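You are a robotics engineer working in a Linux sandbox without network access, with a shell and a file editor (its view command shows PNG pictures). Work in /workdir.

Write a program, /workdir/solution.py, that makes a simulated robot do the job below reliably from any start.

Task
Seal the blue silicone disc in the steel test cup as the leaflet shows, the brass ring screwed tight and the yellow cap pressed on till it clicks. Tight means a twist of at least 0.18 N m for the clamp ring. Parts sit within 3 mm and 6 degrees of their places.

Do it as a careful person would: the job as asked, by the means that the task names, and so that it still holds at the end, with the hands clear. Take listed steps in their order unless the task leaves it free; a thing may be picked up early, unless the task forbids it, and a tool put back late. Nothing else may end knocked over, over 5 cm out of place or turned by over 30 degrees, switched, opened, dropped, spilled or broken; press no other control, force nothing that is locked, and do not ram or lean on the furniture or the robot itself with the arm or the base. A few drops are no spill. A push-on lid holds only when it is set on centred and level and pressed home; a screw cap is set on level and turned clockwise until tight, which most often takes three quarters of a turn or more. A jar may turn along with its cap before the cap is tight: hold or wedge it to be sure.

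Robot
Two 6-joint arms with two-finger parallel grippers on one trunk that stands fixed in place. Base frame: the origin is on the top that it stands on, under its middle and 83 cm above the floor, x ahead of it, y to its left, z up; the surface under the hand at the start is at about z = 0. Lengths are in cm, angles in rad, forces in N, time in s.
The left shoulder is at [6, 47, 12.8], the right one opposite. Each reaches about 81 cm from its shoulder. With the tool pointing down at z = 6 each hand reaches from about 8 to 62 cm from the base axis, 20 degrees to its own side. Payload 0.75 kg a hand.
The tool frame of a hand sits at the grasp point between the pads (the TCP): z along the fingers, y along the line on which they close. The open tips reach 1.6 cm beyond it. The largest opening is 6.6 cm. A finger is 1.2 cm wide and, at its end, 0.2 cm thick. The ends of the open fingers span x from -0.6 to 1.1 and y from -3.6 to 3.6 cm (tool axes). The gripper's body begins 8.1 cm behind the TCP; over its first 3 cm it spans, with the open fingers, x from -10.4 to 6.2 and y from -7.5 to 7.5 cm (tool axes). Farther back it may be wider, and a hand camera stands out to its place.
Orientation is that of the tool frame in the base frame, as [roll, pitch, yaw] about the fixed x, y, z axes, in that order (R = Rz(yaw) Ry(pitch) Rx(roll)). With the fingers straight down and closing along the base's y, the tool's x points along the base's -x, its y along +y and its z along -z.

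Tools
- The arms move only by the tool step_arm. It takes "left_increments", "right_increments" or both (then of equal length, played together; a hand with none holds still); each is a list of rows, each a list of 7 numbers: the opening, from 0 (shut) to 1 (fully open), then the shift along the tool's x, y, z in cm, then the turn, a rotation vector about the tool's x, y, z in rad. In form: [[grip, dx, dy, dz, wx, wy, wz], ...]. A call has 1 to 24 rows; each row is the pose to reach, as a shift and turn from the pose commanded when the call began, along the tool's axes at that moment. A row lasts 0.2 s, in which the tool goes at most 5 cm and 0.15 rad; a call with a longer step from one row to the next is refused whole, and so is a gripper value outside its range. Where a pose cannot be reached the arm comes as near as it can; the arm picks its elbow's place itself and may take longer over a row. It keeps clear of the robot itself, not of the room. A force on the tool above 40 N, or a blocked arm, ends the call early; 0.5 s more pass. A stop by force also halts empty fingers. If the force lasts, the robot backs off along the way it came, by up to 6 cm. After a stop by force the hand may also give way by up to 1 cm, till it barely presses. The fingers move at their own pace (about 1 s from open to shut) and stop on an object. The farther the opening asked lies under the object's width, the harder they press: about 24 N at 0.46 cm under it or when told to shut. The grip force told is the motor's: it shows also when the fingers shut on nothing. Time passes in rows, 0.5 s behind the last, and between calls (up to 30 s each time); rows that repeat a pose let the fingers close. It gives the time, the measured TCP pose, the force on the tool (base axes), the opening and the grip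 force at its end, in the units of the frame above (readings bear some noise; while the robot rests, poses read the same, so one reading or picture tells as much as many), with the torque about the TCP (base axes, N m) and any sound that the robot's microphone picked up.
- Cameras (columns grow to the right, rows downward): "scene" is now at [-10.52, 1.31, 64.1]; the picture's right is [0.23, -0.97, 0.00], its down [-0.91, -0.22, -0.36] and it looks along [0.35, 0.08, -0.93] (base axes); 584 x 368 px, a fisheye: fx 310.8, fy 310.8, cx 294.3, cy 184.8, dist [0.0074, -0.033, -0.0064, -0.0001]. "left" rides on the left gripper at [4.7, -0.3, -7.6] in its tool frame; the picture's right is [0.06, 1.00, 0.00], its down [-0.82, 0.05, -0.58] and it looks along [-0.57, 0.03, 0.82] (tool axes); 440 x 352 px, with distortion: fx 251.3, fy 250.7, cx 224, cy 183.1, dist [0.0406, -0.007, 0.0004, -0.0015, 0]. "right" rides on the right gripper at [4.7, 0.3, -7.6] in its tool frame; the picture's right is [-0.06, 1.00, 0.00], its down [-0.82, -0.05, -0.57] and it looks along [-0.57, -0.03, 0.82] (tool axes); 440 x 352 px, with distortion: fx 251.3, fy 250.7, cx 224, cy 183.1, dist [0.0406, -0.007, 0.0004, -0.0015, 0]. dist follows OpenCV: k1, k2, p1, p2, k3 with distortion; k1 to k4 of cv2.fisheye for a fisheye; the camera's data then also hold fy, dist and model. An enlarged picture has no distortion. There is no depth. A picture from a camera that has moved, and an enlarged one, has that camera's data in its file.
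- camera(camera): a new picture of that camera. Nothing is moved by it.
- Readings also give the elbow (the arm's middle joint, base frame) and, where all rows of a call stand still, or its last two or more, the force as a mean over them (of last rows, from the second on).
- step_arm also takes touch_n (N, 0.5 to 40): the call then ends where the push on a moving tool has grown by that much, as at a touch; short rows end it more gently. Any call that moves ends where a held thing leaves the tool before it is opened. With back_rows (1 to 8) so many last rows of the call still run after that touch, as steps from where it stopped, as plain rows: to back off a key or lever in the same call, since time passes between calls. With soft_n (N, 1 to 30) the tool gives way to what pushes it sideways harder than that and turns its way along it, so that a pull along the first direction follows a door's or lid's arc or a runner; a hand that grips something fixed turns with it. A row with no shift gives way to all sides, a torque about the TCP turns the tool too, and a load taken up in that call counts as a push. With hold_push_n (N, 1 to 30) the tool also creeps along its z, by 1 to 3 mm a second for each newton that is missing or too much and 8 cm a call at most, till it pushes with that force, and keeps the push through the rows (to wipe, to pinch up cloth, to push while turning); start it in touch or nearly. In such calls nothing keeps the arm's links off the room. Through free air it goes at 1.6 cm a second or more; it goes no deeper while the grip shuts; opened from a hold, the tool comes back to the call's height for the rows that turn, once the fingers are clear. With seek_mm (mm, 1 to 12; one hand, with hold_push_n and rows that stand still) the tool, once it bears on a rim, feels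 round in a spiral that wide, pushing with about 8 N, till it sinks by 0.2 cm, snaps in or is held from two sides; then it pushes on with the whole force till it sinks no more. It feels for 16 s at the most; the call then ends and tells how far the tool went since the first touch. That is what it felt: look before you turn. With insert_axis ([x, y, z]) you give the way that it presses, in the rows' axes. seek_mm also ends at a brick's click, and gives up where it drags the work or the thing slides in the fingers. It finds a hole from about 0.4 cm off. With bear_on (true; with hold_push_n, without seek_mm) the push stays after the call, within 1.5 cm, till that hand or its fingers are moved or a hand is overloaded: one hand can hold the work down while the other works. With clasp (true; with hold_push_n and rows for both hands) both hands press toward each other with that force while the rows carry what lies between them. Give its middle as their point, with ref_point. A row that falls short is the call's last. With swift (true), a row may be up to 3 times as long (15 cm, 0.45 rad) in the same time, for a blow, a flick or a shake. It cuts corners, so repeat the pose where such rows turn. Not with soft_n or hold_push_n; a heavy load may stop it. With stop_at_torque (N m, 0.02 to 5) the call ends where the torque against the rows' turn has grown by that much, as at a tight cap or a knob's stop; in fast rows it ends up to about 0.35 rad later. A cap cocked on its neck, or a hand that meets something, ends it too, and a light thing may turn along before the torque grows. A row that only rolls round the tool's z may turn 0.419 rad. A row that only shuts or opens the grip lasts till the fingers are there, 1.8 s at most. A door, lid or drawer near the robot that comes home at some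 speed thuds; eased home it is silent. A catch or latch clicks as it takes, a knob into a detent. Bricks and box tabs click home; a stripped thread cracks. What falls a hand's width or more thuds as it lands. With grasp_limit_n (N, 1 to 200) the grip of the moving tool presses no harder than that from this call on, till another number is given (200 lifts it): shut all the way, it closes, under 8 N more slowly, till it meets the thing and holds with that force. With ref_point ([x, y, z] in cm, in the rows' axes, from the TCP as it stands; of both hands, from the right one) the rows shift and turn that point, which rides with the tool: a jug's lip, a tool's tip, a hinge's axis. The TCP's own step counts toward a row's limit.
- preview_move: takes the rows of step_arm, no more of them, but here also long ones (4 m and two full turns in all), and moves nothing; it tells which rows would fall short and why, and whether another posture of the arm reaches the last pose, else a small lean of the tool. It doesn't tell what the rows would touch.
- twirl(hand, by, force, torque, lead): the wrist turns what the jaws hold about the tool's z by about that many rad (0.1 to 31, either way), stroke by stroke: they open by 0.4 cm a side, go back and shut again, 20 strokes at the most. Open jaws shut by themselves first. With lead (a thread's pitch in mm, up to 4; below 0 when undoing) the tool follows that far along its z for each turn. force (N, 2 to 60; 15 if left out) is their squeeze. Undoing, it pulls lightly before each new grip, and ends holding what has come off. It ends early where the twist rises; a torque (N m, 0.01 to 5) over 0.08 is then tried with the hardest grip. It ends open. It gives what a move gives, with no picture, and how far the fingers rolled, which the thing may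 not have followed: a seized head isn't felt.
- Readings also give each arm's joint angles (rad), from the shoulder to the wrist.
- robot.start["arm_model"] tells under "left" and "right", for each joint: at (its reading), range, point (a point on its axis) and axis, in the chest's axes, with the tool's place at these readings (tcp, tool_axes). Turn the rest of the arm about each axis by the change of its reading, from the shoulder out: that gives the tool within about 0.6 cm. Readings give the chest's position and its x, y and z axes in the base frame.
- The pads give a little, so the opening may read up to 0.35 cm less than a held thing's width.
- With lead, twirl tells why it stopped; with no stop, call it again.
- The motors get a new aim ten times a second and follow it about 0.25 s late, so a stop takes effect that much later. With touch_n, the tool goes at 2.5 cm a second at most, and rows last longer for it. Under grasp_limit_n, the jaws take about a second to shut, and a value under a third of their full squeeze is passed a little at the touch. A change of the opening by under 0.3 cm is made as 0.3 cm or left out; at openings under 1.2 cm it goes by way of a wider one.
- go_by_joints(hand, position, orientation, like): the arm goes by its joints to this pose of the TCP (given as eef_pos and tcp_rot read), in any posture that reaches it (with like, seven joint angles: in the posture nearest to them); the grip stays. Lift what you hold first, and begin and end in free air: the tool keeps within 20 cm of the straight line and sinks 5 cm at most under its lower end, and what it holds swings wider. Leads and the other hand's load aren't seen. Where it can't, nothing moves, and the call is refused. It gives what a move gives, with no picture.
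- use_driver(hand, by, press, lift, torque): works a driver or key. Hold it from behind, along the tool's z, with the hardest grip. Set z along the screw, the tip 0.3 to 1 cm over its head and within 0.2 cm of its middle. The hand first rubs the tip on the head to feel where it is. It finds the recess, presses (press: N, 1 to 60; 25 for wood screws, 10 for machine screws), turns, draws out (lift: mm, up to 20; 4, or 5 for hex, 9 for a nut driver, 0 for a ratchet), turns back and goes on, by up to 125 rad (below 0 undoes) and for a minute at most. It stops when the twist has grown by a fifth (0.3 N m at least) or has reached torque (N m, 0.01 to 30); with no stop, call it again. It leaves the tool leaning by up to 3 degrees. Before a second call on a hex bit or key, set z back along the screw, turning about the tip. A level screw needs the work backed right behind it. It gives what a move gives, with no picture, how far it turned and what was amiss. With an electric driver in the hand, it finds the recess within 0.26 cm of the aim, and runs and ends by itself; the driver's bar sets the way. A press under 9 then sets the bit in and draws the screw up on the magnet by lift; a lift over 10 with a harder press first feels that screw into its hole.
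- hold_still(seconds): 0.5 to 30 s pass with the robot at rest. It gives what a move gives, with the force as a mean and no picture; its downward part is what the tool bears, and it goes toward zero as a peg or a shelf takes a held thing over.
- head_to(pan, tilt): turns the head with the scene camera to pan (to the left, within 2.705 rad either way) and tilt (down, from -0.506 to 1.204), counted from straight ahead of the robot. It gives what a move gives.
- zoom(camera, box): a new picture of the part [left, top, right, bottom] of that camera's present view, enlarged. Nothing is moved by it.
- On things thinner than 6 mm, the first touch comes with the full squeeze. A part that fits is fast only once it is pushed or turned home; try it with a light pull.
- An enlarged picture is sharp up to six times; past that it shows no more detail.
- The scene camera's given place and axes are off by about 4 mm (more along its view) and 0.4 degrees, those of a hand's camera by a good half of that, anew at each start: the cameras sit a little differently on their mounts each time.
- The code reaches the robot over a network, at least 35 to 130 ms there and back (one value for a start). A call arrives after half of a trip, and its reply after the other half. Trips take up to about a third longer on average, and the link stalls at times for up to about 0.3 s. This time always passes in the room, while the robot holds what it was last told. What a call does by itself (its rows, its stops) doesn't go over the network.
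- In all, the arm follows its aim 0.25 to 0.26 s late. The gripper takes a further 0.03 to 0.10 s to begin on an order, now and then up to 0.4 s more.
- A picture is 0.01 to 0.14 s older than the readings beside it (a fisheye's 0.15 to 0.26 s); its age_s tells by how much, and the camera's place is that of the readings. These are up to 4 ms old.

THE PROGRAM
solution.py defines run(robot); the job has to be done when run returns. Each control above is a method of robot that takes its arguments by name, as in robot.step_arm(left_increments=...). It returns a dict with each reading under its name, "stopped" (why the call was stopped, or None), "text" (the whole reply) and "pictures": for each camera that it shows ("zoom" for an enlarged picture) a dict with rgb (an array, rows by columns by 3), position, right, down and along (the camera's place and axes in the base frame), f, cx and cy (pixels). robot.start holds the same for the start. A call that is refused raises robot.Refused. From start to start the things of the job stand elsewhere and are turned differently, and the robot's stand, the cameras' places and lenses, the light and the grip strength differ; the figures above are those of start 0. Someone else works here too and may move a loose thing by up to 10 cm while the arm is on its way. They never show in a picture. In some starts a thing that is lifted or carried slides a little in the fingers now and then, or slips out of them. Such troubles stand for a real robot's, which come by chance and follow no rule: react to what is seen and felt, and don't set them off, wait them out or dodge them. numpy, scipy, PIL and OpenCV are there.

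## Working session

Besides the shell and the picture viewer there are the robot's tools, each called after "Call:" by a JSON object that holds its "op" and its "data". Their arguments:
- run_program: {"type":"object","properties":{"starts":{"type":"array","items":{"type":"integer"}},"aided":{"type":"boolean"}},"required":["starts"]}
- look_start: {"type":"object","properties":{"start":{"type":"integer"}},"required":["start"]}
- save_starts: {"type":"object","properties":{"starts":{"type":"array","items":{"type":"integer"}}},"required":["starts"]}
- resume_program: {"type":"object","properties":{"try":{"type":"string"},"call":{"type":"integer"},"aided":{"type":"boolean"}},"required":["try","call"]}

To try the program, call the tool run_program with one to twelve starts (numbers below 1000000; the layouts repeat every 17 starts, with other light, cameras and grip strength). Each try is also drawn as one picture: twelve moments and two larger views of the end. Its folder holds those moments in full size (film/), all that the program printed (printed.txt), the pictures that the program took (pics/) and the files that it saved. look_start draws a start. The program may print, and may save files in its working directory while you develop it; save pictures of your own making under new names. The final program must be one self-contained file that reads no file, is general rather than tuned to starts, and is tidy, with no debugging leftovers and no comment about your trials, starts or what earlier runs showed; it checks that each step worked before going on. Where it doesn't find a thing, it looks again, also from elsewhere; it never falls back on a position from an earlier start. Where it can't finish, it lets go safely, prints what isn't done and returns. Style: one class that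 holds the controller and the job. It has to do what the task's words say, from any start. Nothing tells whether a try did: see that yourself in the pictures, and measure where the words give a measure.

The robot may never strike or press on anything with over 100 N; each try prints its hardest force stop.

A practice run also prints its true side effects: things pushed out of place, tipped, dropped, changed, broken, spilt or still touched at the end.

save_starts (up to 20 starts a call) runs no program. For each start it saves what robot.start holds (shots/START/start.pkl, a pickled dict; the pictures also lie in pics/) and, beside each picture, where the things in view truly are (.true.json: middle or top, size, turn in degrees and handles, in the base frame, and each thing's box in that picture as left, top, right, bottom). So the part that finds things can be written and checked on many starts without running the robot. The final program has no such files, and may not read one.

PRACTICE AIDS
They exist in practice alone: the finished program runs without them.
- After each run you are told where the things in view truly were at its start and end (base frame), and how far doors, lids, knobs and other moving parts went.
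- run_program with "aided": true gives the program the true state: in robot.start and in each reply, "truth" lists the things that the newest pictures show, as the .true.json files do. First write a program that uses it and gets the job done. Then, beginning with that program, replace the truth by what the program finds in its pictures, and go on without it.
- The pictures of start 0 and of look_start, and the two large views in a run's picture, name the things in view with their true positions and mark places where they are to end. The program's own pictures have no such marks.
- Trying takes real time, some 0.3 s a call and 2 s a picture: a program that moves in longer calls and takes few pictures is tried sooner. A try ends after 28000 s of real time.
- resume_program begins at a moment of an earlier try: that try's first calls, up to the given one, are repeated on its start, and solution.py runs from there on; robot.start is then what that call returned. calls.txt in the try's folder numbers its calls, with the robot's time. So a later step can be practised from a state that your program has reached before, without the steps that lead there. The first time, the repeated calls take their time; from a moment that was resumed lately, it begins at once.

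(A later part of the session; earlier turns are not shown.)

```bash
cd /workdir; ls; cat mk.sh; wc -l src/*; cat src/00_head.py src/10_motion.py
```

```text
F.pkl
__pycache__
a1.py
base.py
d1.py
d2.py
d3.py
d4.py
e1.py
e2.py
e3.py
e4.py
e5.py
e6.py
e7.py
f1.py
g1.py
g2.py
k1.py
kin.py
lg.sh
mk.sh
mont.py
n1.py
n2.py
none.py
off.py
p1.py
p2.py
p3.py
p4.py
p5.py
p6.py
p7.py
pics
q1.py
q2.py
q3.py
q4.py
runs
s1.py
s2.py
s3.py
s4.py
shots
solution.py
src
src_v0
start0
t1.py
t2.py
tab.py
vis.py
#!/bin/bash
# mk.sh exp.py [runs/DIR call] : development build (with the controller's state of that moment for resume_program)
cd /workdir; cat src/[0-8]*.py src/90_dev.py $1 > solution.py
if [ -n "$2" ]; then python3 - "$2" "$3" <<'P'
import sys,pickle,base64
s=open('solution.py').read(); b=pickle.load(open(sys.argv[1]+'/states.pkl','rb'))[int(sys.argv[2])]
open('solution.py','w').write(s.replace('RESUME=None','RESUME=%r'%base64.b64encode(b)))
P
fi
python3 -m py_compile solution.py
  106 src/00_head.py
  167 src/10_motion.py
  243 src/20_vision.py
  103 src/25_search.py
  196 src/30_skills.py
  157 src/40_job.py
   55 src/90_dev.py
 1027 total
from types import SimpleNamespace

import cv2
import numpy as np
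from scipy.optimize import least_squares
from scipy.spatial.transform import Rotation

HANDS = {"left": 1.0, "right": -1.0}
JOINTS = [0, 1, 3, 4, 5, 6]
UP = np.array([0.0, 0.0, 1.0])
DOWN = np.diag([-1.0, 1.0, -1.0])
FRICTION = np.array([6.0, 16.0, 14.0, 5.0, 5.0, 5.5]) * 1e-3
STIFFNESS = 17000.0
STROKE = 6.6
SHOULDER = (6.0, 47.0)
TRUNK_ROOM = 16.5
TIP = np.array([0.6, 0.0, 1.6])
# A finger's outline in the tool frame, y counted from half the opening.
FINGER = np.array([[1.41, 0.86, 0.0], [1.11, 0.14, 1.6], [1.11, -0.02, 1.6], [0.12, -0.03, 1.57], [-0.63, 0.18, -0.5]])

# The circular edges of each part: radius, height from the part's top, and the side that they are on:
# outer (1) or inner (-1), doubled for an edge that shows only where it is the part's outline.
EDGES = {
    "cup": [(2.36, 0, 1), (2.26, 0, -1), (2.145, -0.155, -1), (2.6, -1.39, 1), (2.7, -1.51, 1)],
    "capsule": [(1.22, 0, 1), (1.35, 0, 1), (1.5, -0.18, 1), (1.5, -1.9, 1)],
    "gasket": [(2.1, 0, 2), (1.59, 0, -2), (2.1, -0.2, 1)],
    "disc": [(2.1, 0, 1)],
    "slip ring": [(2.1, -0.07, 1), (1.585, -0.07, -1), (2.1, -0.63, 1)],
    "clamp ring": [(1.63, 0, -1), (1.85, 0, 1), (1.945, -0.146, 1), (1.945, -0.8, 1), (2.8, -0.8, 1)],
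    "cap": [(2.2, 0, 1), (2.3, -0.13, 1), (2.3, -1.19, 1)],
}
# Width and height; the height of its top as it lies ready, and over the cup's rim once it is fitted;
# how far under its top the fingertips take it, and how hard (N).
PARTS = {name: SimpleNamespace(width=w, height=h, lies=z, fitted=s, depth=d, force=f) for name, (w, h, z, s, d, f) in {
    "cup": (5.4, 4.4, 4.4, 0.0, 2.4, 20.0),
    "capsule": (3.0, 2.0, 2.8, -1.4, 0.75, 6.0),
    "gasket": (4.2, 0.2, 1.8, -0.9, 0.42, 0.85),
    "disc": (4.2, 0.2, 1.8, -0.7, 0.36, 3.0),
    "slip ring": (4.2, 0.7, 2.3, 0.15, 0.6, 3.0),
    "clamp ring": (3.9, 2.3, 2.7, 1.4, 0.68, 200.0),
    "cap": (4.6, 1.2, 1.6, 1.8, 0.7, 8.0),
}.items()}
ORDER = ("capsule", "gasket", "disc", "gasket", "slip ring", "clamp ring", "cap")
CELLS = [(x, y) for x in range(0, 51, 5) for y in range(-40, 41, 5)]


def turn(vector):
    return cv2.Rodrigues(np.array(vector, float))[0]


def turn_of(matrix):
    return Rotation.from_matrix(matrix).as_rotvec()


def unit(vector):
    return vector / np.linalg.norm(vector, axis=-1, keepdims=True)


def tilt_to(normal):
    """The shortest turn that takes the vertical to this direction."""
    return turn(np.array([-normal[1], normal[0], 0.0]) / np.sinc(np.arccos(min(normal[2], 1.0)) / np.pi))


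def circle(radius, height=0.0, count=48):
    angle = np.linspace(0, 2 * np.pi, count, endpoint=False)
    return np.c_[radius * np.cos(angle), radius * np.sin(angle), np.full(count, height)]


def project(view, points):
    local = (points - view.place) @ view.axes.T
    return view.middle + view.f * local[..., :2] / local[..., 2:]


def sample(image, pixels):
    pixels = np.asarray(pixels, np.float32)
    flat = pixels.reshape(-1, pixels.shape[-2], 2)
    values = cv2.remap(image, flat[..., 0], flat[..., 1], cv2.INTER_LINEAR, borderMode=cv2.BORDER_REPLICATE)
    return values.reshape(pixels.shape[:-1] + image.shape[2:])


class Job:
    def __init__(self, robot):
        self.robot = robot
        self.state = robot.start
        self.model = robot.start["arm_model"]
        self.chest = np.array(robot.start["chest position"], float)
        self.grip = {h: 1.0 for h in HANDS}
        self.aim = {h: self.pose(h) for h in HANDS}
        # per joint: the middle and the half width of its dead band, and their covariance
        self.band = {h: np.stack([np.zeros(6), FRICTION], 1) for h in HANDS}
        self.band_cov = {h: np.array([np.diag([1e-4, (w / 3) ** 2]) for w in FRICTION]) for h in HANDS}
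        # the turn from the tool's axes as read to its true axes
        self.lean = {h: np.eye(3) for h in HANDS}
        self.mount = {h: self.camera_mount(h) for h in HANDS}
        self.hand = "left"
        self.held = None
        self.heard = ""
        # scene pictures, and the places in them that are known to hold nothing any more
        self.tiles, self.spent = [], []
        # the top of what the next part goes on, as the working hand sees it; each hand's offset from the scene
        self.seat = None
        self.offset = {h: np.zeros(3) for h in HANDS}
        self.stack = []
        self.reach = 55.8
        self.pinch_yaw = 0.0

    # ------------------------------------------------------------ kinematics

    def call(self, name, **arguments):
        reply = getattr(self.robot, name)(**arguments)
        if "left_eef_pos" in reply:
            self.state = reply
        return reply

    def pose(self, hand):
        """The tool's place and axes as the motors tell them."""
        return (np.array(self.state[hand + "_eef_pos"], float),
                Rotation.from_euler("xyz", self.state[hand + "_tcp_rot"]).as_matrix())

    def forward(self, hand, q):
        """Tool place, tool axes and Jacobian at these joint angles."""
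        model = self.model[hand]
        rot, shift, axes, points = np.eye(3), self.chest.copy(), [], []
        for angle, j in zip(q, JOINTS):
            axis, point = unit(np.array(model["axis"][j])), np.array(model["point"][j])
            axes.append(rot @ axis)
            points.append(rot @ point + shift)
            step = cv2.Rodrigues(axis * (angle - model["at"][j]))[0]
            shift, rot = rot @ (point - step @ point) + shift, rot @ step
        place = rot @ model["tcp"] + shift
        jacobian = np.vstack([np.cross(axes, place - np.array(points)).T, np.array(axes).T])
        return place, rot @ np.array(model["tool_axes"]).T, jacobian

    def inverse(self, hand, place, rot, q):
        """Joint angles near q for a tool pose, or None where it is out of reach."""
        limits = np.array(self.model[hand]["range"])[JOINTS]
        q = np.array(q, float)
        for _ in range(40):
            at, axes, jacobian = self.forward(hand, q)
            change = np.linalg.lstsq(jacobian, np.r_[place - at, turn_of(rot @ axes.T)], rcond=None)[0]
            size = np.abs(change).max()
            if size < 1e-5:
                return q
            q = np.clip(q + change * min(1.0, 0.3 / size), limits[:, 0], limits[:, 1])
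        return None

    def joints(self, hand):
        """Joint angles, refined by the tool's pose since both readings are rounded."""
        q = np.array(self.state[hand + "_joint angles"])[JOINTS]
        place, rot = self.pose(hand)
        at, axes, jacobian = self.forward(hand, q)
        weight = np.array([200.0] * 3 + [1500.0] * 3)
        miss = np.r_[place - at, turn_of(rot @ axes.T)] * weight
        system = np.vstack([jacobian * weight[:, None], 1500.0 * np.eye(6)])
        return q + np.linalg.lstsq(system, np.r_[miss, np.zeros(6)], rcond=None)[0]

    # ---------------------------------------------------------------- motion

    def send(self, hand, poses, grips=None, **options):
        """Command a list of tool poses, one to a row."""
        grips = [self.grip[hand]] * len(poses) if grips is None else grips
        for first in range(0, len(poses), 24):
            place, rot = self.aim[hand]
            part = list(zip(poses[first:first + 24], grips[first:first + 24]))
            rows = [[float(v) for v in (grip, *(rot.T @ (p - place)), *turn_of(rot.T @ r))]
                    for (p, r), grip in part]
            reply = self.call("step_arm", **{hand + "_increments": rows}, **options)
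            self.aim[hand], self.grip[hand] = part[-1]
            if "commanded pose" in (reply["stopped"] or ""):
                self.lost_aim(hand)
                break
        return reply

    def lost_aim(self, hand):
        """After a stop the commanded pose is known only roughly."""
        self.aim[hand] = self.forward(hand, self.joints(hand) - self.band[hand][:, 0])[:2]
        self.band_cov[hand][:, 0, 0] += 4e-4

    def path(self, hand, place, rot, pace):
        """Joint angles along the straight way to a pose, easing in and out."""
        q = self.joints(hand)
        start, axes = self.forward(hand, q)[:2]
        swing = turn_of(rot @ axes.T)
        count = int(np.ceil(1.5 * max(np.linalg.norm(place - start) / pace, np.linalg.norm(swing) / 0.12, 0.1)))
        angles = [q]
        for share in np.arange(1, count + 1) / count:
            share = share * share * (3 - 2 * share)
            q = self.inverse(hand, start + share * (place - start), turn(share * swing) @ axes, q)
            if q is None:
                return None
            angles.append(q)
        return np.array(angles)

    def follow(self, hand, angles, least=6e-4, **options):
        """Drive the joints along a path, leading each by its dead band, then relax them."""
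        middle, width = self.band[hand].T
        idle = self.inverse(hand, *self.aim[hand], angles[0])
        idle = angles[0] - middle if idle is None else idle
        sense, aims = np.zeros(6), []
        reached = angles[0].copy()
        for q in angles[1:]:
            moving = np.abs(q - reached) > least
            sense = np.where(moving, np.sign(q - reached), sense)
            reached = np.where(moving, q, reached)
            aims.append(np.where(sense, q - middle + sense * width, idle))
        rest = np.where(sense, angles[-1] - middle, idle)
        poses = [self.forward(hand, q)[:2] for q in aims + [aims[-1]] * 2 + [rest]]
        reply = self.send(hand, self.thin(self.aim[hand], poses), **options)
        if not reply["stopped"]:
            self.learn(hand, self.joints(hand) - aims[-1], sense, np.abs(angles[-1] - angles[0]).max())
        return reply

    @staticmethod
    def thin(start, poses):
        """Split steps that are too long for one row."""
        result = []
        for place, rot in poses:
            swing = turn_of(rot @ start[1].T)
            count = int(max(np.linalg.norm(place - start[0]) / 4.8, np.linalg.norm(swing) / 0.145)) + 1
            result += [(start[0] + (place - start[0]) * k / count, turn(swing * k / count) @ start[1])
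                       for k in range(1, count + 1)]
            start = place, rot
        return result

    def learn(self, hand, lag, sense, travel):
        """Kalman update of each joint's dead band from how far it trailed its command."""
        for j in range(6):
            cov = self.band_cov[hand][j]
            cov += np.diag([(0.02 * travel) ** 2 + 3e-7, (0.005 * travel) ** 2 + 1e-7])
            if sense[j]:
                row = np.array([1.0, -sense[j]])
                gain = cov @ row / (row @ cov @ row + 2e-6)
                self.band[hand][j] += gain * (lag[j] - row @ self.band[hand][j])
                cov -= np.outer(gain, row @ cov)
        self.band[hand][:, 1] = np.clip(self.band[hand][:, 1], 0.3 * FRICTION, 2.5 * FRICTION)

    def move(self, hand, place, rot, pace=3.0, **options):
        angles = self.path(hand, np.asarray(place, float), rot, pace)
        if angles is None:
            self.reach -= 1.5
            raise RuntimeError(f"the {hand} hand can't reach {np.round(place)}")
        stopped = self.follow(hand, angles, **options)["stopped"]
        if stopped:
            raise RuntimeError(stopped)

    def nudge(self, hand, shift, wrist=False):
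        """A small shift of the fingertips by the first three joints, or a finer, level one by the wrist."""
        q = self.joints(hand)
        _, rot, jacobian = self.forward(hand, q)
        rates = jacobian[:3] + np.cross(jacobian[3:].T, rot @ TIP).T
        change = np.zeros(6)
        if wrist:
            change[3:5] = np.linalg.solve(rates[:2, 3:5], shift[:2])
        else:
            change[:3] = np.linalg.solve(rates[:, :3], shift)
        return self.follow(hand, np.array([q, q + change]), least=1e-3)

    def roll(self, hand, angle, step=0.4, **options):
        """Turn the last joint alone, to this angle."""
        place, rot = self.aim[hand]
        swing = angle - self.inverse(hand, place, rot, self.joints(hand))[5]
        count = int(abs(swing) / step) + 1
        return self.send(hand, [(place, rot @ turn(UP * swing * k / count)) for k in range(1, count + 1)], **options)

    def press(self, hand, force, rows=4, **options):
        """Bear straight down with about this force, by loading the joints from where they stand."""
        q = self.joints(hand)
        start = self.inverse(hand, *self.aim[hand], q)
        goal = q - self.band[hand][:, 0]
        goal[:3] -= self.forward(hand, q)[2][2, :3] * force / STIFFNESS
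        poses = [self.forward(hand, start + (goal - start) * k / rows)[:2] for k in range(1, rows + 1)]
        return self.send(hand, self.thin(self.aim[hand], poses), **options)
```

```bash
cd /workdir; cat src/20_vision.py src/25_search.py
```

```text
    # ---------------------------------------------------------------- vision

    def camera_mount(self, hand):
        """A hand camera in its tool's frame, with the part of its view that shows the work."""
        picture = self.robot.start["pictures"][hand]
        place, rot = self.pose(hand)
        mount = SimpleNamespace(place=rot.T @ (np.array(picture["position"]) - place), f=picture["f"],
                                axes=np.array([picture[k] for k in ("right", "down", "along")]) @ rot,
                                middle=np.array([picture["cx"], picture["cy"]]), quality=0.0)
        half = picture["f"] * np.array([0.45, 0.36])
        middle = project(mount, TIP + [0.0, 0.0, 2.0])
        mount.box = [int(round(v)) for v in (*(middle - half), *(middle + half))]
        return mount

    @staticmethod
    def prepare(picture):
        """A picture with its camera and its field of edge directions (as doubled angles)."""
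        rgb = cv2.GaussianBlur(np.asarray(picture["rgb"], np.float32), (0, 0), 0.7)
        tone = np.sqrt(rgb + 8.0)
        soft = cv2.GaussianBlur(tone, (0, 0), 0.7)
        gx, gy = cv2.Sobel(soft, -1, 1, 0, scale=0.125), cv2.Sobel(soft, -1, 0, 1, scale=0.125)
        power = (gx * gx + gy * gy).sum(2)
        floor = 12.0 * np.median(power) + 0.002
        field = np.dstack([(gx * gx - gy * gy).sum(2), (2 * gx * gy).sum(2)]) / (power + floor)[..., None]
        return SimpleNamespace(rgb=rgb, tone=tone, field=field.astype(np.float32), noise=np.sqrt(floor),
                               free=np.ones(rgb.shape[:2], np.uint8), place=np.array(picture["position"]),
                               axes=np.array([picture[k] for k in ("right", "down", "along")]), f=picture["f"],
                               middle=np.array([picture["cx"], picture["cy"]]))

    @staticmethod
    def rims(edges, view, centre, normal, count=96):
        """Points of a part's edges that face the camera, and their directions, in the part's frame."""
        angle = np.linspace(0, 2 * np.pi, count, endpoint=False)
        radial = np.stack([np.cos(angle), np.sin(angle), 0 * angle], 1)
        eye = (view.place - centre) @ tilt_to(normal)
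        points, along = [], []
        for radius, height, side in edges:
            ring, seen = radius * radial + height * UP, np.ones(count, bool)
            if abs(side) > 1:
                seen = side * (radial @ eye - radius) < 0
            for other, above, other_side in edges:
                if other_side * side > 0 and above > height:
                    cut = ring + (eye - ring) * (above - height) / (eye[2] - height)
                    seen &= side * (np.hypot(cut[:, 0], cut[:, 1]) - other) > 0.02
            points.append(ring[seen])
            along.append(np.cross(UP, radial[seen]))
        return np.vstack(points), np.vstack(along)

    @staticmethod
    def trace(view, points, along):
        """Where edge points fall in a picture, their normals there, and which of them can be seen."""
        pixels = project(view, points)
        way = unit(project(view, points + 0.01 * along) - pixels)
        inside = ((pixels > 3) & (pixels < np.array(view.free.shape[::-1]) - 4)).all(1)
        return pixels, way[:, ::-1] * [1, -1], inside & (sample(view.free, pixels) > 0)

    def match(self, view, points, along, reach):
        """The best shift of these edges across the view, within reach (cm), and its score."""
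        pixels, normals, seen = self.trace(view, points, along)
        middle = points.mean(0)
        depth = (middle - view.place) @ view.axes[2]
        span = int(reach * view.f / depth) + 1
        low = np.floor(pixels.min(0)).astype(int) - 1
        spot = np.rint(pixels - low).astype(int)
        template = np.zeros((*(spot.max(0) + 2)[::-1], 2), np.float32)
        doubled = np.stack([normals[:, 0] ** 2 - normals[:, 1] ** 2, 2 * normals[:, 0] * normals[:, 1]], 1)
        np.add.at(template, (spot[:, 1], spot[:, 0]), doubled)
        window = cv2.warpAffine(view.field * view.free[..., None], np.c_[np.eye(2), span - low],
                                tuple(int(n) + 2 * span for n in template.shape[1::-1]))
        _, score, _, best = cv2.minMaxLoc(cv2.matchTemplate(window, template, cv2.TM_CCORR))
        return score / len(points), (np.array(best) - span) * depth / view.f @ view.axes[:2]

    def find_edges(self, view, points, along, width):
        """The strongest edge within some pixels of each point: its place, normal and whether there is one."""
        pixels, normals, seen = self.trace(view, points, along)
        steps = np.arange(-width - 1, width + 1.01, 0.5)
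        across = pixels[:, None] + steps[:, None] * normals[:, None]
        side = (normals[:, ::-1] * [1.5, -1.5])[:, None]
        profile = sum(sample(view.tone, across + k * side) for k in (-1, 0, 1)) / 3
        slope = np.linalg.norm(profile[:, 2:] - profile[:, :-2], axis=2)
        peak = slope[:, 1:-1].argmax(1) + 1
        before, top, after = (slope[np.arange(len(peak)), peak + k] for k in (-1, 0, 1))
        found = seen & (top >= before) & (top >= after) & (top > 0.8 * view.noise)
        offset = steps[1:-1][peak] + 0.25 * (before - after) / (before - 2 * top + after - 1e-9)
        return pixels + offset[:, None] * normals, normals, found, seen

    def refine(self, view, edges, centre, normal, prior, widths=(3.0, 2.0, 1.5)):
        """Fit a part's edges to the picture; prior is a guess and its spreads (cm, cm upward, rad)."""
        guess = np.r_[prior[0], prior[1][:2]]
        weight = 1.0 / np.array(prior[2])[[0, 0, 1, 2, 2]]
        x = np.r_[centre, normal[:2]]

        def split(x):
            return x[:3], np.r_[x[3:], np.sqrt(max(1 - x[3:] @ x[3:], 0.1))]

        for width in widths:
            points, along = self.rims(edges, view, *split(x))
            rot = tilt_to(split(x)[1])
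            spots, normals, found, seen = self.find_edges(view, x[:3] + points @ rot.T, along @ rot.T, width)

            def misses(x):
                pixels = project(view, x[:3] + points[found] @ tilt_to(split(x)[1]).T)
                return ((pixels - spots[found]) * normals[found]).sum(1)

            for _ in range(5):
                miss = misses(x)
                slope = np.stack([misses(x + step) - miss for step in 1e-4 * np.eye(5)], 1) * 1e4
                trust = 0.5 / (1 + (4 * miss / width) ** 2)
                system = slope.T @ (trust[:, None] * slope) + np.diag(weight ** 2)
                x = x - np.linalg.solve(system, slope.T @ (trust * miss) + weight ** 2 * (x - guess))
        centre, normal = split(x)
        good = np.abs(misses(x)) < 0.7
        return SimpleNamespace(centre=centre, normal=normal, quality=good.sum() / max(seen.sum(), 40),
                               seen=seen.mean(), spread=np.sqrt(np.diag(np.linalg.inv(system))))

    def locate(self, view, edges, centre, normal, spreads):
        """Search for a part round a guess of its top's centre and its axis, then fit it."""
        reach, rise, tilt = 2.5 * np.array(spreads)
        sight = unit(centre - view.place)
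        grid = np.arange(-2, 3) * max(tilt / 2.3, 0.05)
        trials = []
        for lean in (unit(normal + [a, b, 0]) for a in grid for b in grid if np.hypot(a, b) <= tilt):
            points, along = (v @ tilt_to(lean).T for v in self.rims(edges, view, centre, lean, 64))
            for step in np.arange(-int(rise / 0.25), int(rise / 0.25) + 1) * 0.25:
                start = centre + step * sight
                score, shift = self.match(view, start + points, along, reach)
                trials.append((score, start + shift, lean))
        trials.sort(key=lambda trial: -trial[0])
        fits = [self.refine(view, edges, start, lean, (centre, normal, spreads))
                for _, start, lean in trials[:3 + len(trials) // 25]]
        return max(fits, key=lambda fit: fit.quality)

    def tool(self, hand):
        """The tool's place and its true axes, as far as they are known."""
        place, rot = self.pose(hand)
        return place, self.lean[hand] @ rot

    def enlarge(self, camera, box):
        return self.prepare(self.call("zoom", camera=camera, box=[int(v) for v in box])["pictures"]["zoom"])

    def look(self, hand):
        """An enlarged picture of what lies at and beyond a hand's fingertips."""
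        view = self.enlarge(hand, self.mount[hand].box)
        self.anchor(hand, view)
        return view

    def anchor(self, hand, view):
        place, rot = self.tool(hand)
        view.place, view.axes = place + rot @ self.mount[hand].place, self.mount[hand].axes @ rot.T

    def fingers(self, hand, opening):
        """The outlines of both fingers in the base frame."""
        place, rot = self.tool(hand)
        return [place + (FINGER + [0, opening / 2, 0]) * [1, side, 1] @ rot.T for side in (-1, 1)]

    def calibrate(self, hand, view):
        """Correct the camera's place on the hand by where it sees the empty fingers."""
        share = np.linspace(0.1, 0.9, 16)[:, None]
        lines = [(f[k], f[k + 1] - f[k]) for f in self.fingers(hand, STROKE * self.grip[hand]) for k in (0, 2, 3)]
        points = np.vstack([start + share * way for start, way in lines])
        along = np.vstack([unit(way) + 0 * share for _, way in lines])
        sights = np.arange(-0.75, 0.8, 0.15)[:, None] * view.axes[2]
        _, shift = max(((score, sight + shift) for sight in sights
                        for score, shift in [self.match(view, points + sight, along, 0.6)]), key=lambda t: t[0])
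        for width in (3.0, 2.0):
            spots, normals, found, seen = self.find_edges(view, points + shift, along, width)
            fit = least_squares(lambda s: np.r_[((project(view, points + s) - spots) * normals).sum(1)[found], s],
                                shift, loss="cauchy", f_scale=0.5)
            shift = fit.x
        quality = np.sum(np.abs(fit.fun[:-3]) < 0.7) / max(seen.sum(), 50)
        if quality > max(0.7, self.mount[hand].quality):
            self.mount[hand].quality = quality
            self.mount[hand].place = self.mount[hand].place - self.tool(hand)[1].T @ shift
            self.anchor(hand, view)
        return quality, shift

    def hide_fingers(self, hand, view):
        for finger in self.fingers(hand, self.state[hand + "_opening"]):
            pixels = project(view, finger)
            far = [pixels[end] + 9 * (pixels[end] - pixels[start]) for start, end in ((3, 4), (1, 0))]
            outline = np.rint(np.vstack([pixels[1:], far])).astype(np.int32)
            cv2.fillPoly(view.free, [outline], 0)
            cv2.polylines(view.free, [outline], True, 0, 9)

    @staticmethod
    def hide_part(view, name, centre, normal, margin=5):
        rings = [circle(radius, height) for radius, height, _ in EDGES[name]]
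        points = np.vstack(rings + [circle(rings[-1][0, 0], -PARTS[name].height)])
        outline = cv2.convexHull(np.rint(project(view, centre + points @ tilt_to(normal).T)).astype(np.int32))
        cv2.fillPoly(view.free, [outline], 0)
        cv2.polylines(view.free, [outline], True, 0, margin)

    def level(self, hand, view, fit):
        """Correct the tool's lean by a part that is known to lie level."""
        change = tilt_to(fit.normal).T
        place = self.pose(hand)[0]
        self.lean[hand] = change @ self.lean[hand]
        fit.centre, fit.normal = place + change @ (fit.centre - place), UP
        self.anchor(hand, view)

    @staticmethod
    def colour(view, fit, radius, height=0.0):
        """Red and blue over green, and the brightness, along a circle on a part."""
        pixels = project(view, fit.centre + circle(radius, height) @ tilt_to(fit.normal).T)
        seen = sample(view.free, pixels) > 0
        red, green, blue = np.median(sample(view.rgb, pixels)[seen if seen.any() else ~seen], 0) + 1.0
        return SimpleNamespace(red=red / green, blue=blue / green, value=max(red, green, blue))

    def looks_like(self, view, name, fit):
        """Whether what was fitted has the colours of this part."""
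        band, middle = self.colour(view, fit, 1.85), self.colour(view, fit, 0.7)
        grey = abs(band.red - 1) < 0.2 and abs(band.blue - 1) < 0.2
        if name == "capsule":
            return middle.blue > 0.8 and self.colour(view, fit, 1.42, -0.08).red > 1.1 * middle.red
        if name == "gasket":
            return band.value < 120 and band.blue > 0.7
        if name == "disc":
            return band.red < 0.87 and band.blue > 1.03 and middle.red < 0.87
        if name == "slip ring":
            return grey and band.value > 140 and middle.value < 0.95 * band.value
        if name == "clamp ring":
            flange = self.colour(view, fit, 2.4, -0.8)
            return flange.blue < 0.78 and (middle.blue > 0.75 or middle.value < 0.7 * flange.value)
        if name == "cap":
            return band.blue < 0.68 and middle.blue < 0.68 and middle.value > 0.85 * band.value > 100
        return abs(self.colour(view, fit, 2.5, -0.7).blue - 1) < 0.25

    def scan(self, view, name, edges, height):
        """All places of a scene picture that may hold this part, with their scores."""
        found = []
        for x, y in CELLS:
            centre = np.array([x, y, height])
            pixel = project(view, centre)
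            if pixel.min() < 0 or (pixel > view.free.shape[::-1]).any():
                continue
            points, along = self.rims(edges, view, centre, UP, 64)
            score, shift = self.match(view, centre + points, along, 2.8)
            ray = centre + shift - view.place
            fit = SimpleNamespace(centre=view.place + ray * (height - view.place[2]) / ray[2], normal=UP)
            if score > 0.1 and self.looks_like(view, name, fit):
                found.append((score, fit.centre))
        return found

    # ------------------------------------------------------- finding things

    def see(self, name, centre, normal, spreads, edges=None):
        """Look for a part near a place through the working hand's camera."""
        view = self.look(self.hand)
        if self.held is None and self.mount[self.hand].quality < 0.95:
            self.calibrate(self.hand, view)
        self.hide_fingers(self.hand, view)
        return view, self.identify(view, name, centre, normal, spreads, edges)

    def identify(self, view, name, centre, normal, spreads, edges=None):
        fit = self.locate(view, edges or EDGES[name], centre, normal, spreads)
        fit.found = fit.quality > 0.45 and self.looks_like(view, name, fit)
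        return fit

    def see_held(self, spreads=(0.1, 0.1, 0.04)):
        """Measure anew how the part sits in the fingers."""
        place, rot = self.tool(self.hand)
        guess = self.held.name, place + rot @ self.held.centre, rot @ self.held.normal
        view, fit = self.see(*guess, spreads)
        if not fit.found or fit.quality < 0.6:
            fit = max(fit, self.identify(view, *guess, (0.3, 0.2, 0.15)), key=lambda f: (f.found, f.quality))
        centre = rot.T @ (fit.centre - place)
        gone = self.state[self.hand + "_opening"] < PARTS[self.held.name].width - 1.0
        if gone or not fit.found or centre[2] > TIP[2] + 0.05:
            name, self.held = self.held.name, None
            raise RuntimeError(f"the {name} is not in the fingers")
        self.held.centre, self.held.normal = centre, rot.T @ fit.normal
        return view, fit

    def seat_model(self):
        """What the next part goes on: its name, the edges that show, and the height of its top."""
        if "clamp ring" in self.stack:
            return "clamp ring", EDGES["clamp ring"], PARTS["cup"].height + PARTS["clamp ring"].fitted
        hidden = (1, 2) if "slip ring" in self.stack else ()
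        return "cup", [edge for k, edge in enumerate(EDGES["cup"]) if k not in hidden], PARTS["cup"].height

    def survey(self, effort):
        """Picture the table with the arms out of the way; with more effort, from other places too."""
        for hand in HANDS:
            self.park(hand)
        self.call("head_to", pan=(0.0, 0.4, -0.4)[effort % 3], tilt=1.2)
        scene = self.call("camera", camera="scene")["pictures"]["scene"]
        targets = [(20, 16), (20, -17)] + [(8, 0), (34, 0), (28, -28), (28, 28)] * (effort > 0)
        self.tiles, self.spent = [], []
        for x, y in targets:
            ray = np.array([scene[k] for k in ("right", "down", "along")]) @ np.subtract([x, y, 2], scene["position"])
            middle = scene["f"] * np.arctan2(np.hypot(*ray[:2]), ray[2]) * unit(ray[:2]) + [scene["cx"], scene["cy"]]
            half = 0.335 * scene["f"]
            middle = np.clip(middle, half, np.array(scene["rgb"].shape[1::-1]) - half)
            self.tiles.append(self.enlarge("scene", [*(middle - half), *(middle + half)]))
        for hand, side in HANDS.items() if effort > 1 else ():
            self.move(hand, [15, 18 * side, 20], DOWN)
            view = self.enlarge(hand, [0, 0, *self.robot.start["pictures"][hand]["rgb"].shape[1::-1]])
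            self.anchor(hand, view)
            self.hide_fingers(hand, view)
            view.place = view.place - self.offset[hand]
            self.tiles.append(view)
            self.park(hand)

    def find(self, name, edges, height, least):
        """The top of a part in the scene, looking again where the pictures at hand don't show it."""
        for effort in range(4):
            if effort or not self.tiles:
                self.survey(effort)
            found = [(score, centre) for view in self.tiles for score, centre in self.scan(view, name, edges, height)
                     if score > least - 0.07 * effort and all(np.hypot(*(centre - s)[:2]) > 3.2 for s in self.spent)]
            if found:
                return max(found, key=lambda candidate: candidate[0])[1]
        raise RuntimeError(f"the {name} is nowhere to be seen")

    def find_seat(self):
        name, edges, height = self.seat_model()
        if name == "cup":
            edges = [edges[0], edges[-1], (2.7, -4.3, 1)]
        self.spent = [place for place in self.spent if place[2] < height]
        centre = self.find(name, edges, height, 0.72 if name == "cup" else 0.55)
        self.spent.append(centre)
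        return centre

    def find_part(self, name):
        return self.find(name, EDGES[name], PARTS[name].lies, 0.55 if name == "clamp ring" else 0.84)

    def free_spot(self, cup):
        """A bare place on the table where both hands can work on the cup."""
        x, y = np.meshgrid(np.arange(8.0, 36.0, 0.2), np.arange(-15.0, 15.0, 0.2), indexing="ij")
        ground = np.dstack([x, y, 0 * x + 0.4])
        busy = np.zeros(x.shape, bool)
        for view in self.tiles[:2]:
            view = SimpleNamespace(**{**vars(view), "free": view.free.copy()})
            self.hide_part(view, "cup", cup, UP, margin=15)
            edges = np.linalg.norm(cv2.blur(view.field, (3, 3)), axis=2) * view.free
            edges[[0, -1]] = edges[:, [0, -1]] = 0
            busy |= sample(edges, project(view, ground)) > 0.6
        room = 0.2 * cv2.distanceTransform(np.uint8(~busy), cv2.DIST_L2, 5)
        stretch = np.hypot(x - SHOULDER[0], np.abs(y) + SHOULDER[1])
        score = np.minimum(room, 4.2) * 3 + np.minimum(room, 7.0) * 0.5 - 0.1 * stretch
        score -= np.maximum(stretch - 53.0, 0) + 2 * np.maximum(TRUNK_ROOM + 1.5 - x, 0)
        best = np.unravel_index(score.argmax(), score.shape)
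        if room[best] < 3.2:
            raise RuntimeError("there is no free place for the cup")
        return np.array([x[best], y[best], cup[2]])
```

```bash
cd /workdir; cat src/30_skills.py src/40_job.py
```

```text
    # ---------------------------------------------------------------- skills

    def tip(self):
        place, rot = self.tool(self.hand)
        return place + rot @ TIP

    def go(self, tip, rot=None, pace=3.0):
        """Take the working hand's fingertips to a place, with the tool's true axes as given."""
        rot = self.tool(self.hand)[1] if rot is None else rot
        self.move(self.hand, tip - rot @ TIP, self.lean[self.hand].T @ rot, pace)

    def rise(self):
        """Go straight up till the fingers and their load clear everything; returns that height."""
        high = self.offset[self.hand][2] + self.seat_model()[2] + 2.0
        if self.held:
            part = PARTS[self.held.name]
            high += max(part.height - part.depth, 0.0)
        if self.tip()[2] < high - 0.6:
            self.go(np.r_[self.tip()[:2], high], pace=1.5)
        return high

    def travel(self, tip, rot=DOWN):
        high = self.rise()
        self.go(np.r_[tip[:2], max(high, tip[2])], rot, pace=2.2 if self.held else 3.5)
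        if tip[2] < high - 0.3:
            self.go(tip, rot, pace=1.5)

    def park(self, hand):
        place = np.array([22.0, 35.0 * HANDS[hand], 25.0])
        if np.linalg.norm(self.pose(hand)[0] - place) > 3.0:
            if hand == self.hand:
                self.rise()
            self.move(hand, place, DOWN, 4.0)

    def settle(self, tip, sideways, upward, tries=8):
        """Nudge the fingertips till the readings put them at a place."""
        for _ in range(tries):
            miss = tip - self.tip()
            aside = np.hypot(*miss[:2])
            if aside < sideways and abs(miss[2]) < upward:
                break
            self.nudge(self.hand, miss, wrist=aside < 0.3 and abs(miss[2]) < upward)

    def jaws(self, opening, force=200.0, rows=1):
        grips = [float(np.clip(opening / STROKE, 0, 1))] * rows
        self.send(self.hand, [self.aim[self.hand]] * rows, grips, grasp_limit_n=force)

    def feel(self, reading, count=3):
        """The mean of a reading of the working hand while it stands still."""
        return np.mean([self.send(self.hand, [self.aim[self.hand]])[f"{self.hand}_{reading}"]
                        for _ in range(count)], axis=0)

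    def use(self, hand):
        """Make this the working hand, with the other one out of its way."""
        if hand != self.hand:
            self.park(self.hand)
            self.hand, self.seat = hand, None

    def visit_seat(self):
        """Find the cup with the working hand, and level that hand by it."""
        guess = self.find_seat()
        name, edges, height = self.seat_model()
        if self.held:
            self.seat = guess + self.offset[self.hand]
            return
        self.grip[self.hand] = 1.0
        centre = guess + self.offset[self.hand]
        rot = self.grasp_axes(name, guess, UP)
        for above, spreads in ((4.5, (0.9, 0.5, 0.05)), (2.5, (0.3, 0.2, 0.015))):
            self.travel(centre + above * UP, rot)
            view, fit = self.see(name, centre, UP, spreads, edges)
            if not fit.found or fit.normal[2] < np.cos(0.17):
                raise RuntimeError(f"the {name} is not where it was seen")
            self.level(self.hand, view, fit)
            centre = fit.centre
        self.seat, self.offset[self.hand] = centre, centre - guess

    def grasp_axes(self, name, centre, normal):
        """The tool's axes for taking a part: square to it, closing level, clear of the cup and the trunk."""
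        def cost(rot):
            body = centre + np.array([[6.8, 0, 0], [-9.8, 0, 0], [0, 7.5, 0], [0, -7.5, 0]]) @ rot.T
            crowding = np.maximum(6.5 - np.hypot(*body.T[:2]), 0).max()
            if self.seat is not None and np.hypot(*(self.seat - centre)[:2]) > 3.0:
                fingers = centre + np.outer([-5.0, -3.0, 3.0, 5.0], rot[:, 1])
                crowding += np.maximum(5.5 - np.hypot(*(fingers - self.seat).T[:2]), 0).max()
            return crowding + 10.0 * abs(rot[2, 1]) + 0.5 * np.arccos(np.clip(rot[1, 1], -1, 1))

        return min((tilt_to(normal) @ turn(np.radians(yaw) * UP) @ DOWN for yaw in range(-90, 91, 10)), key=cost)

    def approach(self, name, guess):
        """Hover over a part; returns its fit and the tool's axes for taking it."""
        self.grip[self.hand] = min((PARTS[name].width + 1.2) / STROKE, 1.0)
        rot = self.grasp_axes(name, guess, UP)
        self.travel(guess + 4.0 * UP, rot)
        leaning = name in ("clamp ring", "cap")
        view, fit = self.see(name, guess, UP, (0.7, 0.5, 0.1 if leaning else 0.015))
        if not fit.found or fit.quality < 0.6:
            fit = max(fit, self.identify(view, name, guess - UP, UP, (1.2, 0.7, 0.12)), key=lambda f: (f.found, f.quality))
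        for above in (1.6, 0.8) if leaning else (0.8,):
            if not fit.found:
                break
            normal = fit.normal if fit.normal[2] < np.cos(0.06) else UP
            rot = self.grasp_axes(name, fit.centre, normal)
            self.go(fit.centre + above * normal, rot, pace=1.5)
            fit = self.see(name, fit.centre, fit.normal, (0.25, 0.15, 0.03 if leaning else 0.015))[1]
        if not fit.found:
            raise RuntimeError(f"the {name} is not where it was seen")
        return fit, rot

    def straddle(self, name, fit, rot, back=0.0):
        """Bring the open fingers round a part, by what the hand's camera sees of it."""
        offset = rot @ [back, 0.0, PARTS[name].depth]
        allowed = np.array([0.15, 0.08, 0.08]) * (1.0 if PARTS[name].height < 1.0 else 1.5)
        self.go(fit.centre + offset, rot, pace=0.7)
        for _ in range(4):
            self.settle(fit.centre + offset, allowed[1], 0.75 * allowed[2])
            fit = self.see(name, fit.centre, -rot[:, 2], (0.15, 0.1, 0.015))[1]
            if not fit.found:
                raise RuntimeError(f"the {name} is not between the fingers")
            if (np.abs(rot.T @ (fit.centre + offset - self.tip())) < allowed).all():
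                break
        return fit

    def pinch(self, part):
        """Close on a soft part by its width, again and again, till the grip is light yet sure."""
        for squeeze, limit in ((0.0, 200.0), (0.04, 200.0), (0.0, 200.0), (0.04, 200.0), (0.1, 1.0)):
            self.jaws(part.width + 0.6)
            self.jaws(part.width - squeeze, limit, rows=2)
            force = self.state[self.hand + "_finger_force"]
            if 0.05 < force < part.force + 0.3 and 0.2 < self.feel("finger_force") < part.force:
                return True
        return False

    def pick(self, name, guess):
        part = PARTS[name]
        fit, square = self.approach(name, guess)
        for attempt in range(8 if part.force < 1 else 3):
            rot = square @ turn(self.pinch_yaw * (part.force < 1) * UP)
            fit = self.straddle(name, fit, rot, 0.4 if name == "clamp ring" else 0.0)
            if part.force >= 1:
                self.jaws(0.0, part.force, rows=8)
            if part.force >= 1 or self.pinch(part):
                place, axes = self.tool(self.hand)
                before = axes.T @ (fit.centre - place) * [1, 0, 1]
                self.held = SimpleNamespace(name=name, centre=before, normal=axes.T @ fit.normal)
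                self.go(self.tip() - 0.5 * rot[:, 2], rot, pace=0.5)
                try:
                    self.see_held((0.1, 0.2, 0.03))
                    if self.held.centre[2] - before[2] < 0.5 * part.depth:
                        return
                except RuntimeError:
                    pass
            self.held = None
            self.jaws(part.width + 1.1, rows=2)
            if part.force < 1:
                self.pinch_yaw = (self.pinch_yaw + 0.147 + 0.196) % 0.393 - 0.196
        raise RuntimeError(f"the {name} doesn't stay in the fingers")

    def upright(self):
        """The tool's axes that hold the part level."""
        normal = DOWN @ self.held.normal
        return DOWN if normal[2] > np.cos(0.045) else tilt_to(normal).T @ DOWN

    def align(self, gap, allowed):
        """Hold the part over its seat, with its underside, or else the fingertips, this far above it."""
        part = PARTS[self.held.name]
        name, edges, _ = self.seat_model()
        rot = self.upright()

        def goal(gap):
            top = rot @ (self.held.centre - TIP)
            return self.seat + np.r_[-top[:2], max(gap, 0.15) if part.height < 1 else gap + part.height - top[2]]

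        self.travel(goal(2.2), rot)
        for attempt in range(8):
            view, held = self.see_held()
            self.hide_part(view, self.held.name, held.centre, held.normal)
            spreads = (0.15, 0.06, 0.008) if attempt else (0.45, 0.15, 0.008)
            fit = self.identify(view, name, self.seat, UP, spreads, edges)
            if fit.found and fit.seen > 0.15:
                self.seat = fit.centre
            elif not attempt:
                raise RuntimeError(f"the {name} is not where it was seen")
            miss = np.r_[(self.seat - held.centre)[:2], goal(gap)[2] - self.tip()[2]]
            if np.hypot(*miss[:2]) < allowed * (1 + 0.1 * attempt) and abs(miss[2]) < 0.15:
                return
            if abs(miss[2]) > 0.4:
                rot = self.upright()
                self.go(goal(gap + (0.4 if not attempt else 0.0)), rot, pace=0.8)
            self.settle(goal(gap), 0.8 * allowed, 0.12)
        raise RuntimeError(f"the {self.held.name} can't be centred")

    def let_go(self, margin=0.7):
        self.jaws(PARTS[self.held.name].width + margin, rows=3)
        self.held = None

    # --------------------------------------------------------------- the job

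    def set_cup(self):
        """Move the cup if it stands where the hands can't both work on it."""
        cup = self.find_seat()
        if cup[0] > TRUNK_ROOM and np.hypot(cup[0] - SHOULDER[0], abs(cup[1]) + SHOULDER[1]) < self.reach:
            return
        if "clamp ring" in self.stack:
            return
        spot = self.free_spot(cup)
        self.use("left" if cup[1] > 0 else "right")
        self.visit_seat()
        self.pick("cup", self.seat)
        self.seat, self.tiles = spot + self.offset[self.hand], []
        self.put_cup_down()

    def put_cup_down(self):
        self.travel(self.seat + (3.0 - PARTS["cup"].depth) * UP)
        self.see_held()
        rot = self.upright()
        self.go(self.seat - rot @ (self.held.centre - TIP) - 0.3 * UP, rot, pace=0.6)
        self.let_go(1.2)
        self.seat = None
        self.rise()

    def fetch(self, name):
        if self.seat is None:
            self.set_cup()
        place = self.find_part(name)
        self.use("left" if place[1] > 0 else "right")
        if self.seat is None:
            self.visit_seat()
        self.spent.append(place)
        self.pick(name, place + self.offset[self.hand])

    def inspect(self, name):
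        """Look into the cup: the fit of this part there, and whether it lies in its place."""
        self.grip[self.hand] = 1.0
        self.travel(self.seat + 2.2 * UP)
        seat, edges, _ = self.seat_model()
        view, fit = self.see(seat, self.seat, UP, (0.2, 0.1, 0.01), edges[:1] + edges[-2:])
        if not fit.found:
            raise RuntimeError(f"the {seat} is not where it was seen")
        self.seat = fit.centre
        place = self.seat + (PARTS[name].fitted - 0.2 * (self.stack.count(name) > 0) * -2) * UP
        part = self.identify(view, name, place, UP, (0.12, 0.2, 0.08))
        miss = part.centre - place
        part.seated = part.found and np.hypot(*miss[:2]) < 0.2 and abs(miss[2]) < 0.25 and part.normal[2] > np.cos(0.08)
        return part

    def drop_in(self, name):
        self.align(0.15 if PARTS[name].height < 1 else -1.0, 0.07)
        self.let_go()
        if not self.inspect(name).seated:
            print("NOT SEATED")

    def regrip(self):
        """Let go of the clamp ring, wind the wrist back and take the ring again."""
        self.press(self.hand, 0.0, rows=2)
        self.jaws(5.8)
        self.held = None
        place, rot = self.tool(self.hand)
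        centre = place + rot[:, 2] * (TIP[2] - 0.8)
        self.go(self.tip() + 0.9 * UP, pace=0.6)
        self.roll(self.hand, -2.9)
        fit = self.see("clamp ring", centre, UP, (0.3, 0.15, 0.02))[1]
        if not fit.found:
            raise RuntimeError("the clamp ring is not on the cup")
        rot = self.tool(self.hand)[1]
        rot = tilt_to(-rot[:, 2]).T @ rot
        goal = fit.centre + rot @ [0.45, 0.0, 0.6]
        self.go(goal, rot, pace=0.5)
        self.settle(goal, 0.1, 0.15)
        self.jaws(0.0)
        return fit

    def screw_on(self, name):
        self.align(0.4, 0.07)
        self.go(self.tip() - 0.85 * UP, pace=0.4)
        self.press(self.hand, 5.0)
        running = []
        for stroke in range(10):
            if stroke:
                ring = self.regrip()
                print("RING over rim", ring.centre - self.seat)
            self.press(self.hand, 12.0)
            start = self.joints(self.hand)[5]
            reply = self.roll(self.hand, 3.0, 0.25, stop_at_torque=0.12)
            twist = self.feel("wrist_torque")[2]
            print("STROKE", self.joints(self.hand)[5] - start, twist, self.state[self.hand + "_force"])
            if not reply["stopped"] and twist < min(running, default=0.2) + 0.1:
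                running.append(twist)
                continue
            for force in (18.0, 22.0):
                self.press(self.hand, force)
                self.roll(self.hand, min(self.joints(self.hand)[5] + 0.2, 3.04), 0.04)
                twist = self.feel("wrist_torque")[2]
                print("CONFIRM", twist, running, self.state[self.hand + "_force"])
                if twist > min(running, default=0.2) + 0.22:
                    self.press(self.hand, 0.0, rows=2)
                    self.jaws(5.8)
                    self.held = None
                    place, rot = self.tool(self.hand)
                    self.seat = place + rot[:, 2] * (TIP[2] - 0.8)
                    self.go(self.seat + 2.2 * UP, pace=1.0)
                    self.go(self.seat + 2.2 * UP, DOWN)
                    self.seat = self.see(name, self.seat, UP, (0.3, 0.15, 0.015))[1].centre
                    return
        raise RuntimeError("the clamp ring doesn't come tight")

    def press_on(self, name):
        self.align(0.3, 0.08)
        self.heard = ""
        self.go(self.tip() - 0.7 * UP, pace=0.4)
        self.jaws(0.0)
        for force in (6.0, 12.0, 17.0, 21.0):
            self.press(self.hand, force)
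            print("PRESS", self.state[self.hand + "_force"], self.heard)
            if self.heard:
                break
        self.press(self.hand, 0.0, rows=2)
        self.let_go(1.2)
        self.go(self.seat + 2.6 * UP, pace=1.0)
        print("CAP", self.see(name, self.seat + 0.4 * UP, UP, (0.2, 0.2, 0.04))[1].centre - self.seat)

    def fit_part(self, name):
        """Fetch a part and fit it, starting over from a new look at the table after each setback."""
        for attempt in range(6):
            try:
                if self.held is None:
                    self.fetch(name)
                elif self.held.name == "cup":
                    self.put_cup_down()
                    self.fetch(name)
                elif self.seat is None:
                    self.visit_seat()
                {"clamp ring": self.screw_on, "cap": self.press_on}.get(name, self.drop_in)(name)
                self.stack.append(name)
                return
            except RuntimeError as setback:
                print("SETBACK", setback)
                reason = setback
                self.tiles = []
                if self.held is None or self.held.name != "cup":
                    self.seat = None
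                if self.held is None:
                    self.jaws(STROKE)
        raise reason

    def run(self):
        try:
            for name in ORDER:
                self.fit_part(name)
        except (RuntimeError, self.robot.Refused) as reason:
            print(f"Not fitted: {', '.join(ORDER[len(self.stack):])} ({reason}).")
        for hand in HANDS:
            self.park(hand)
```

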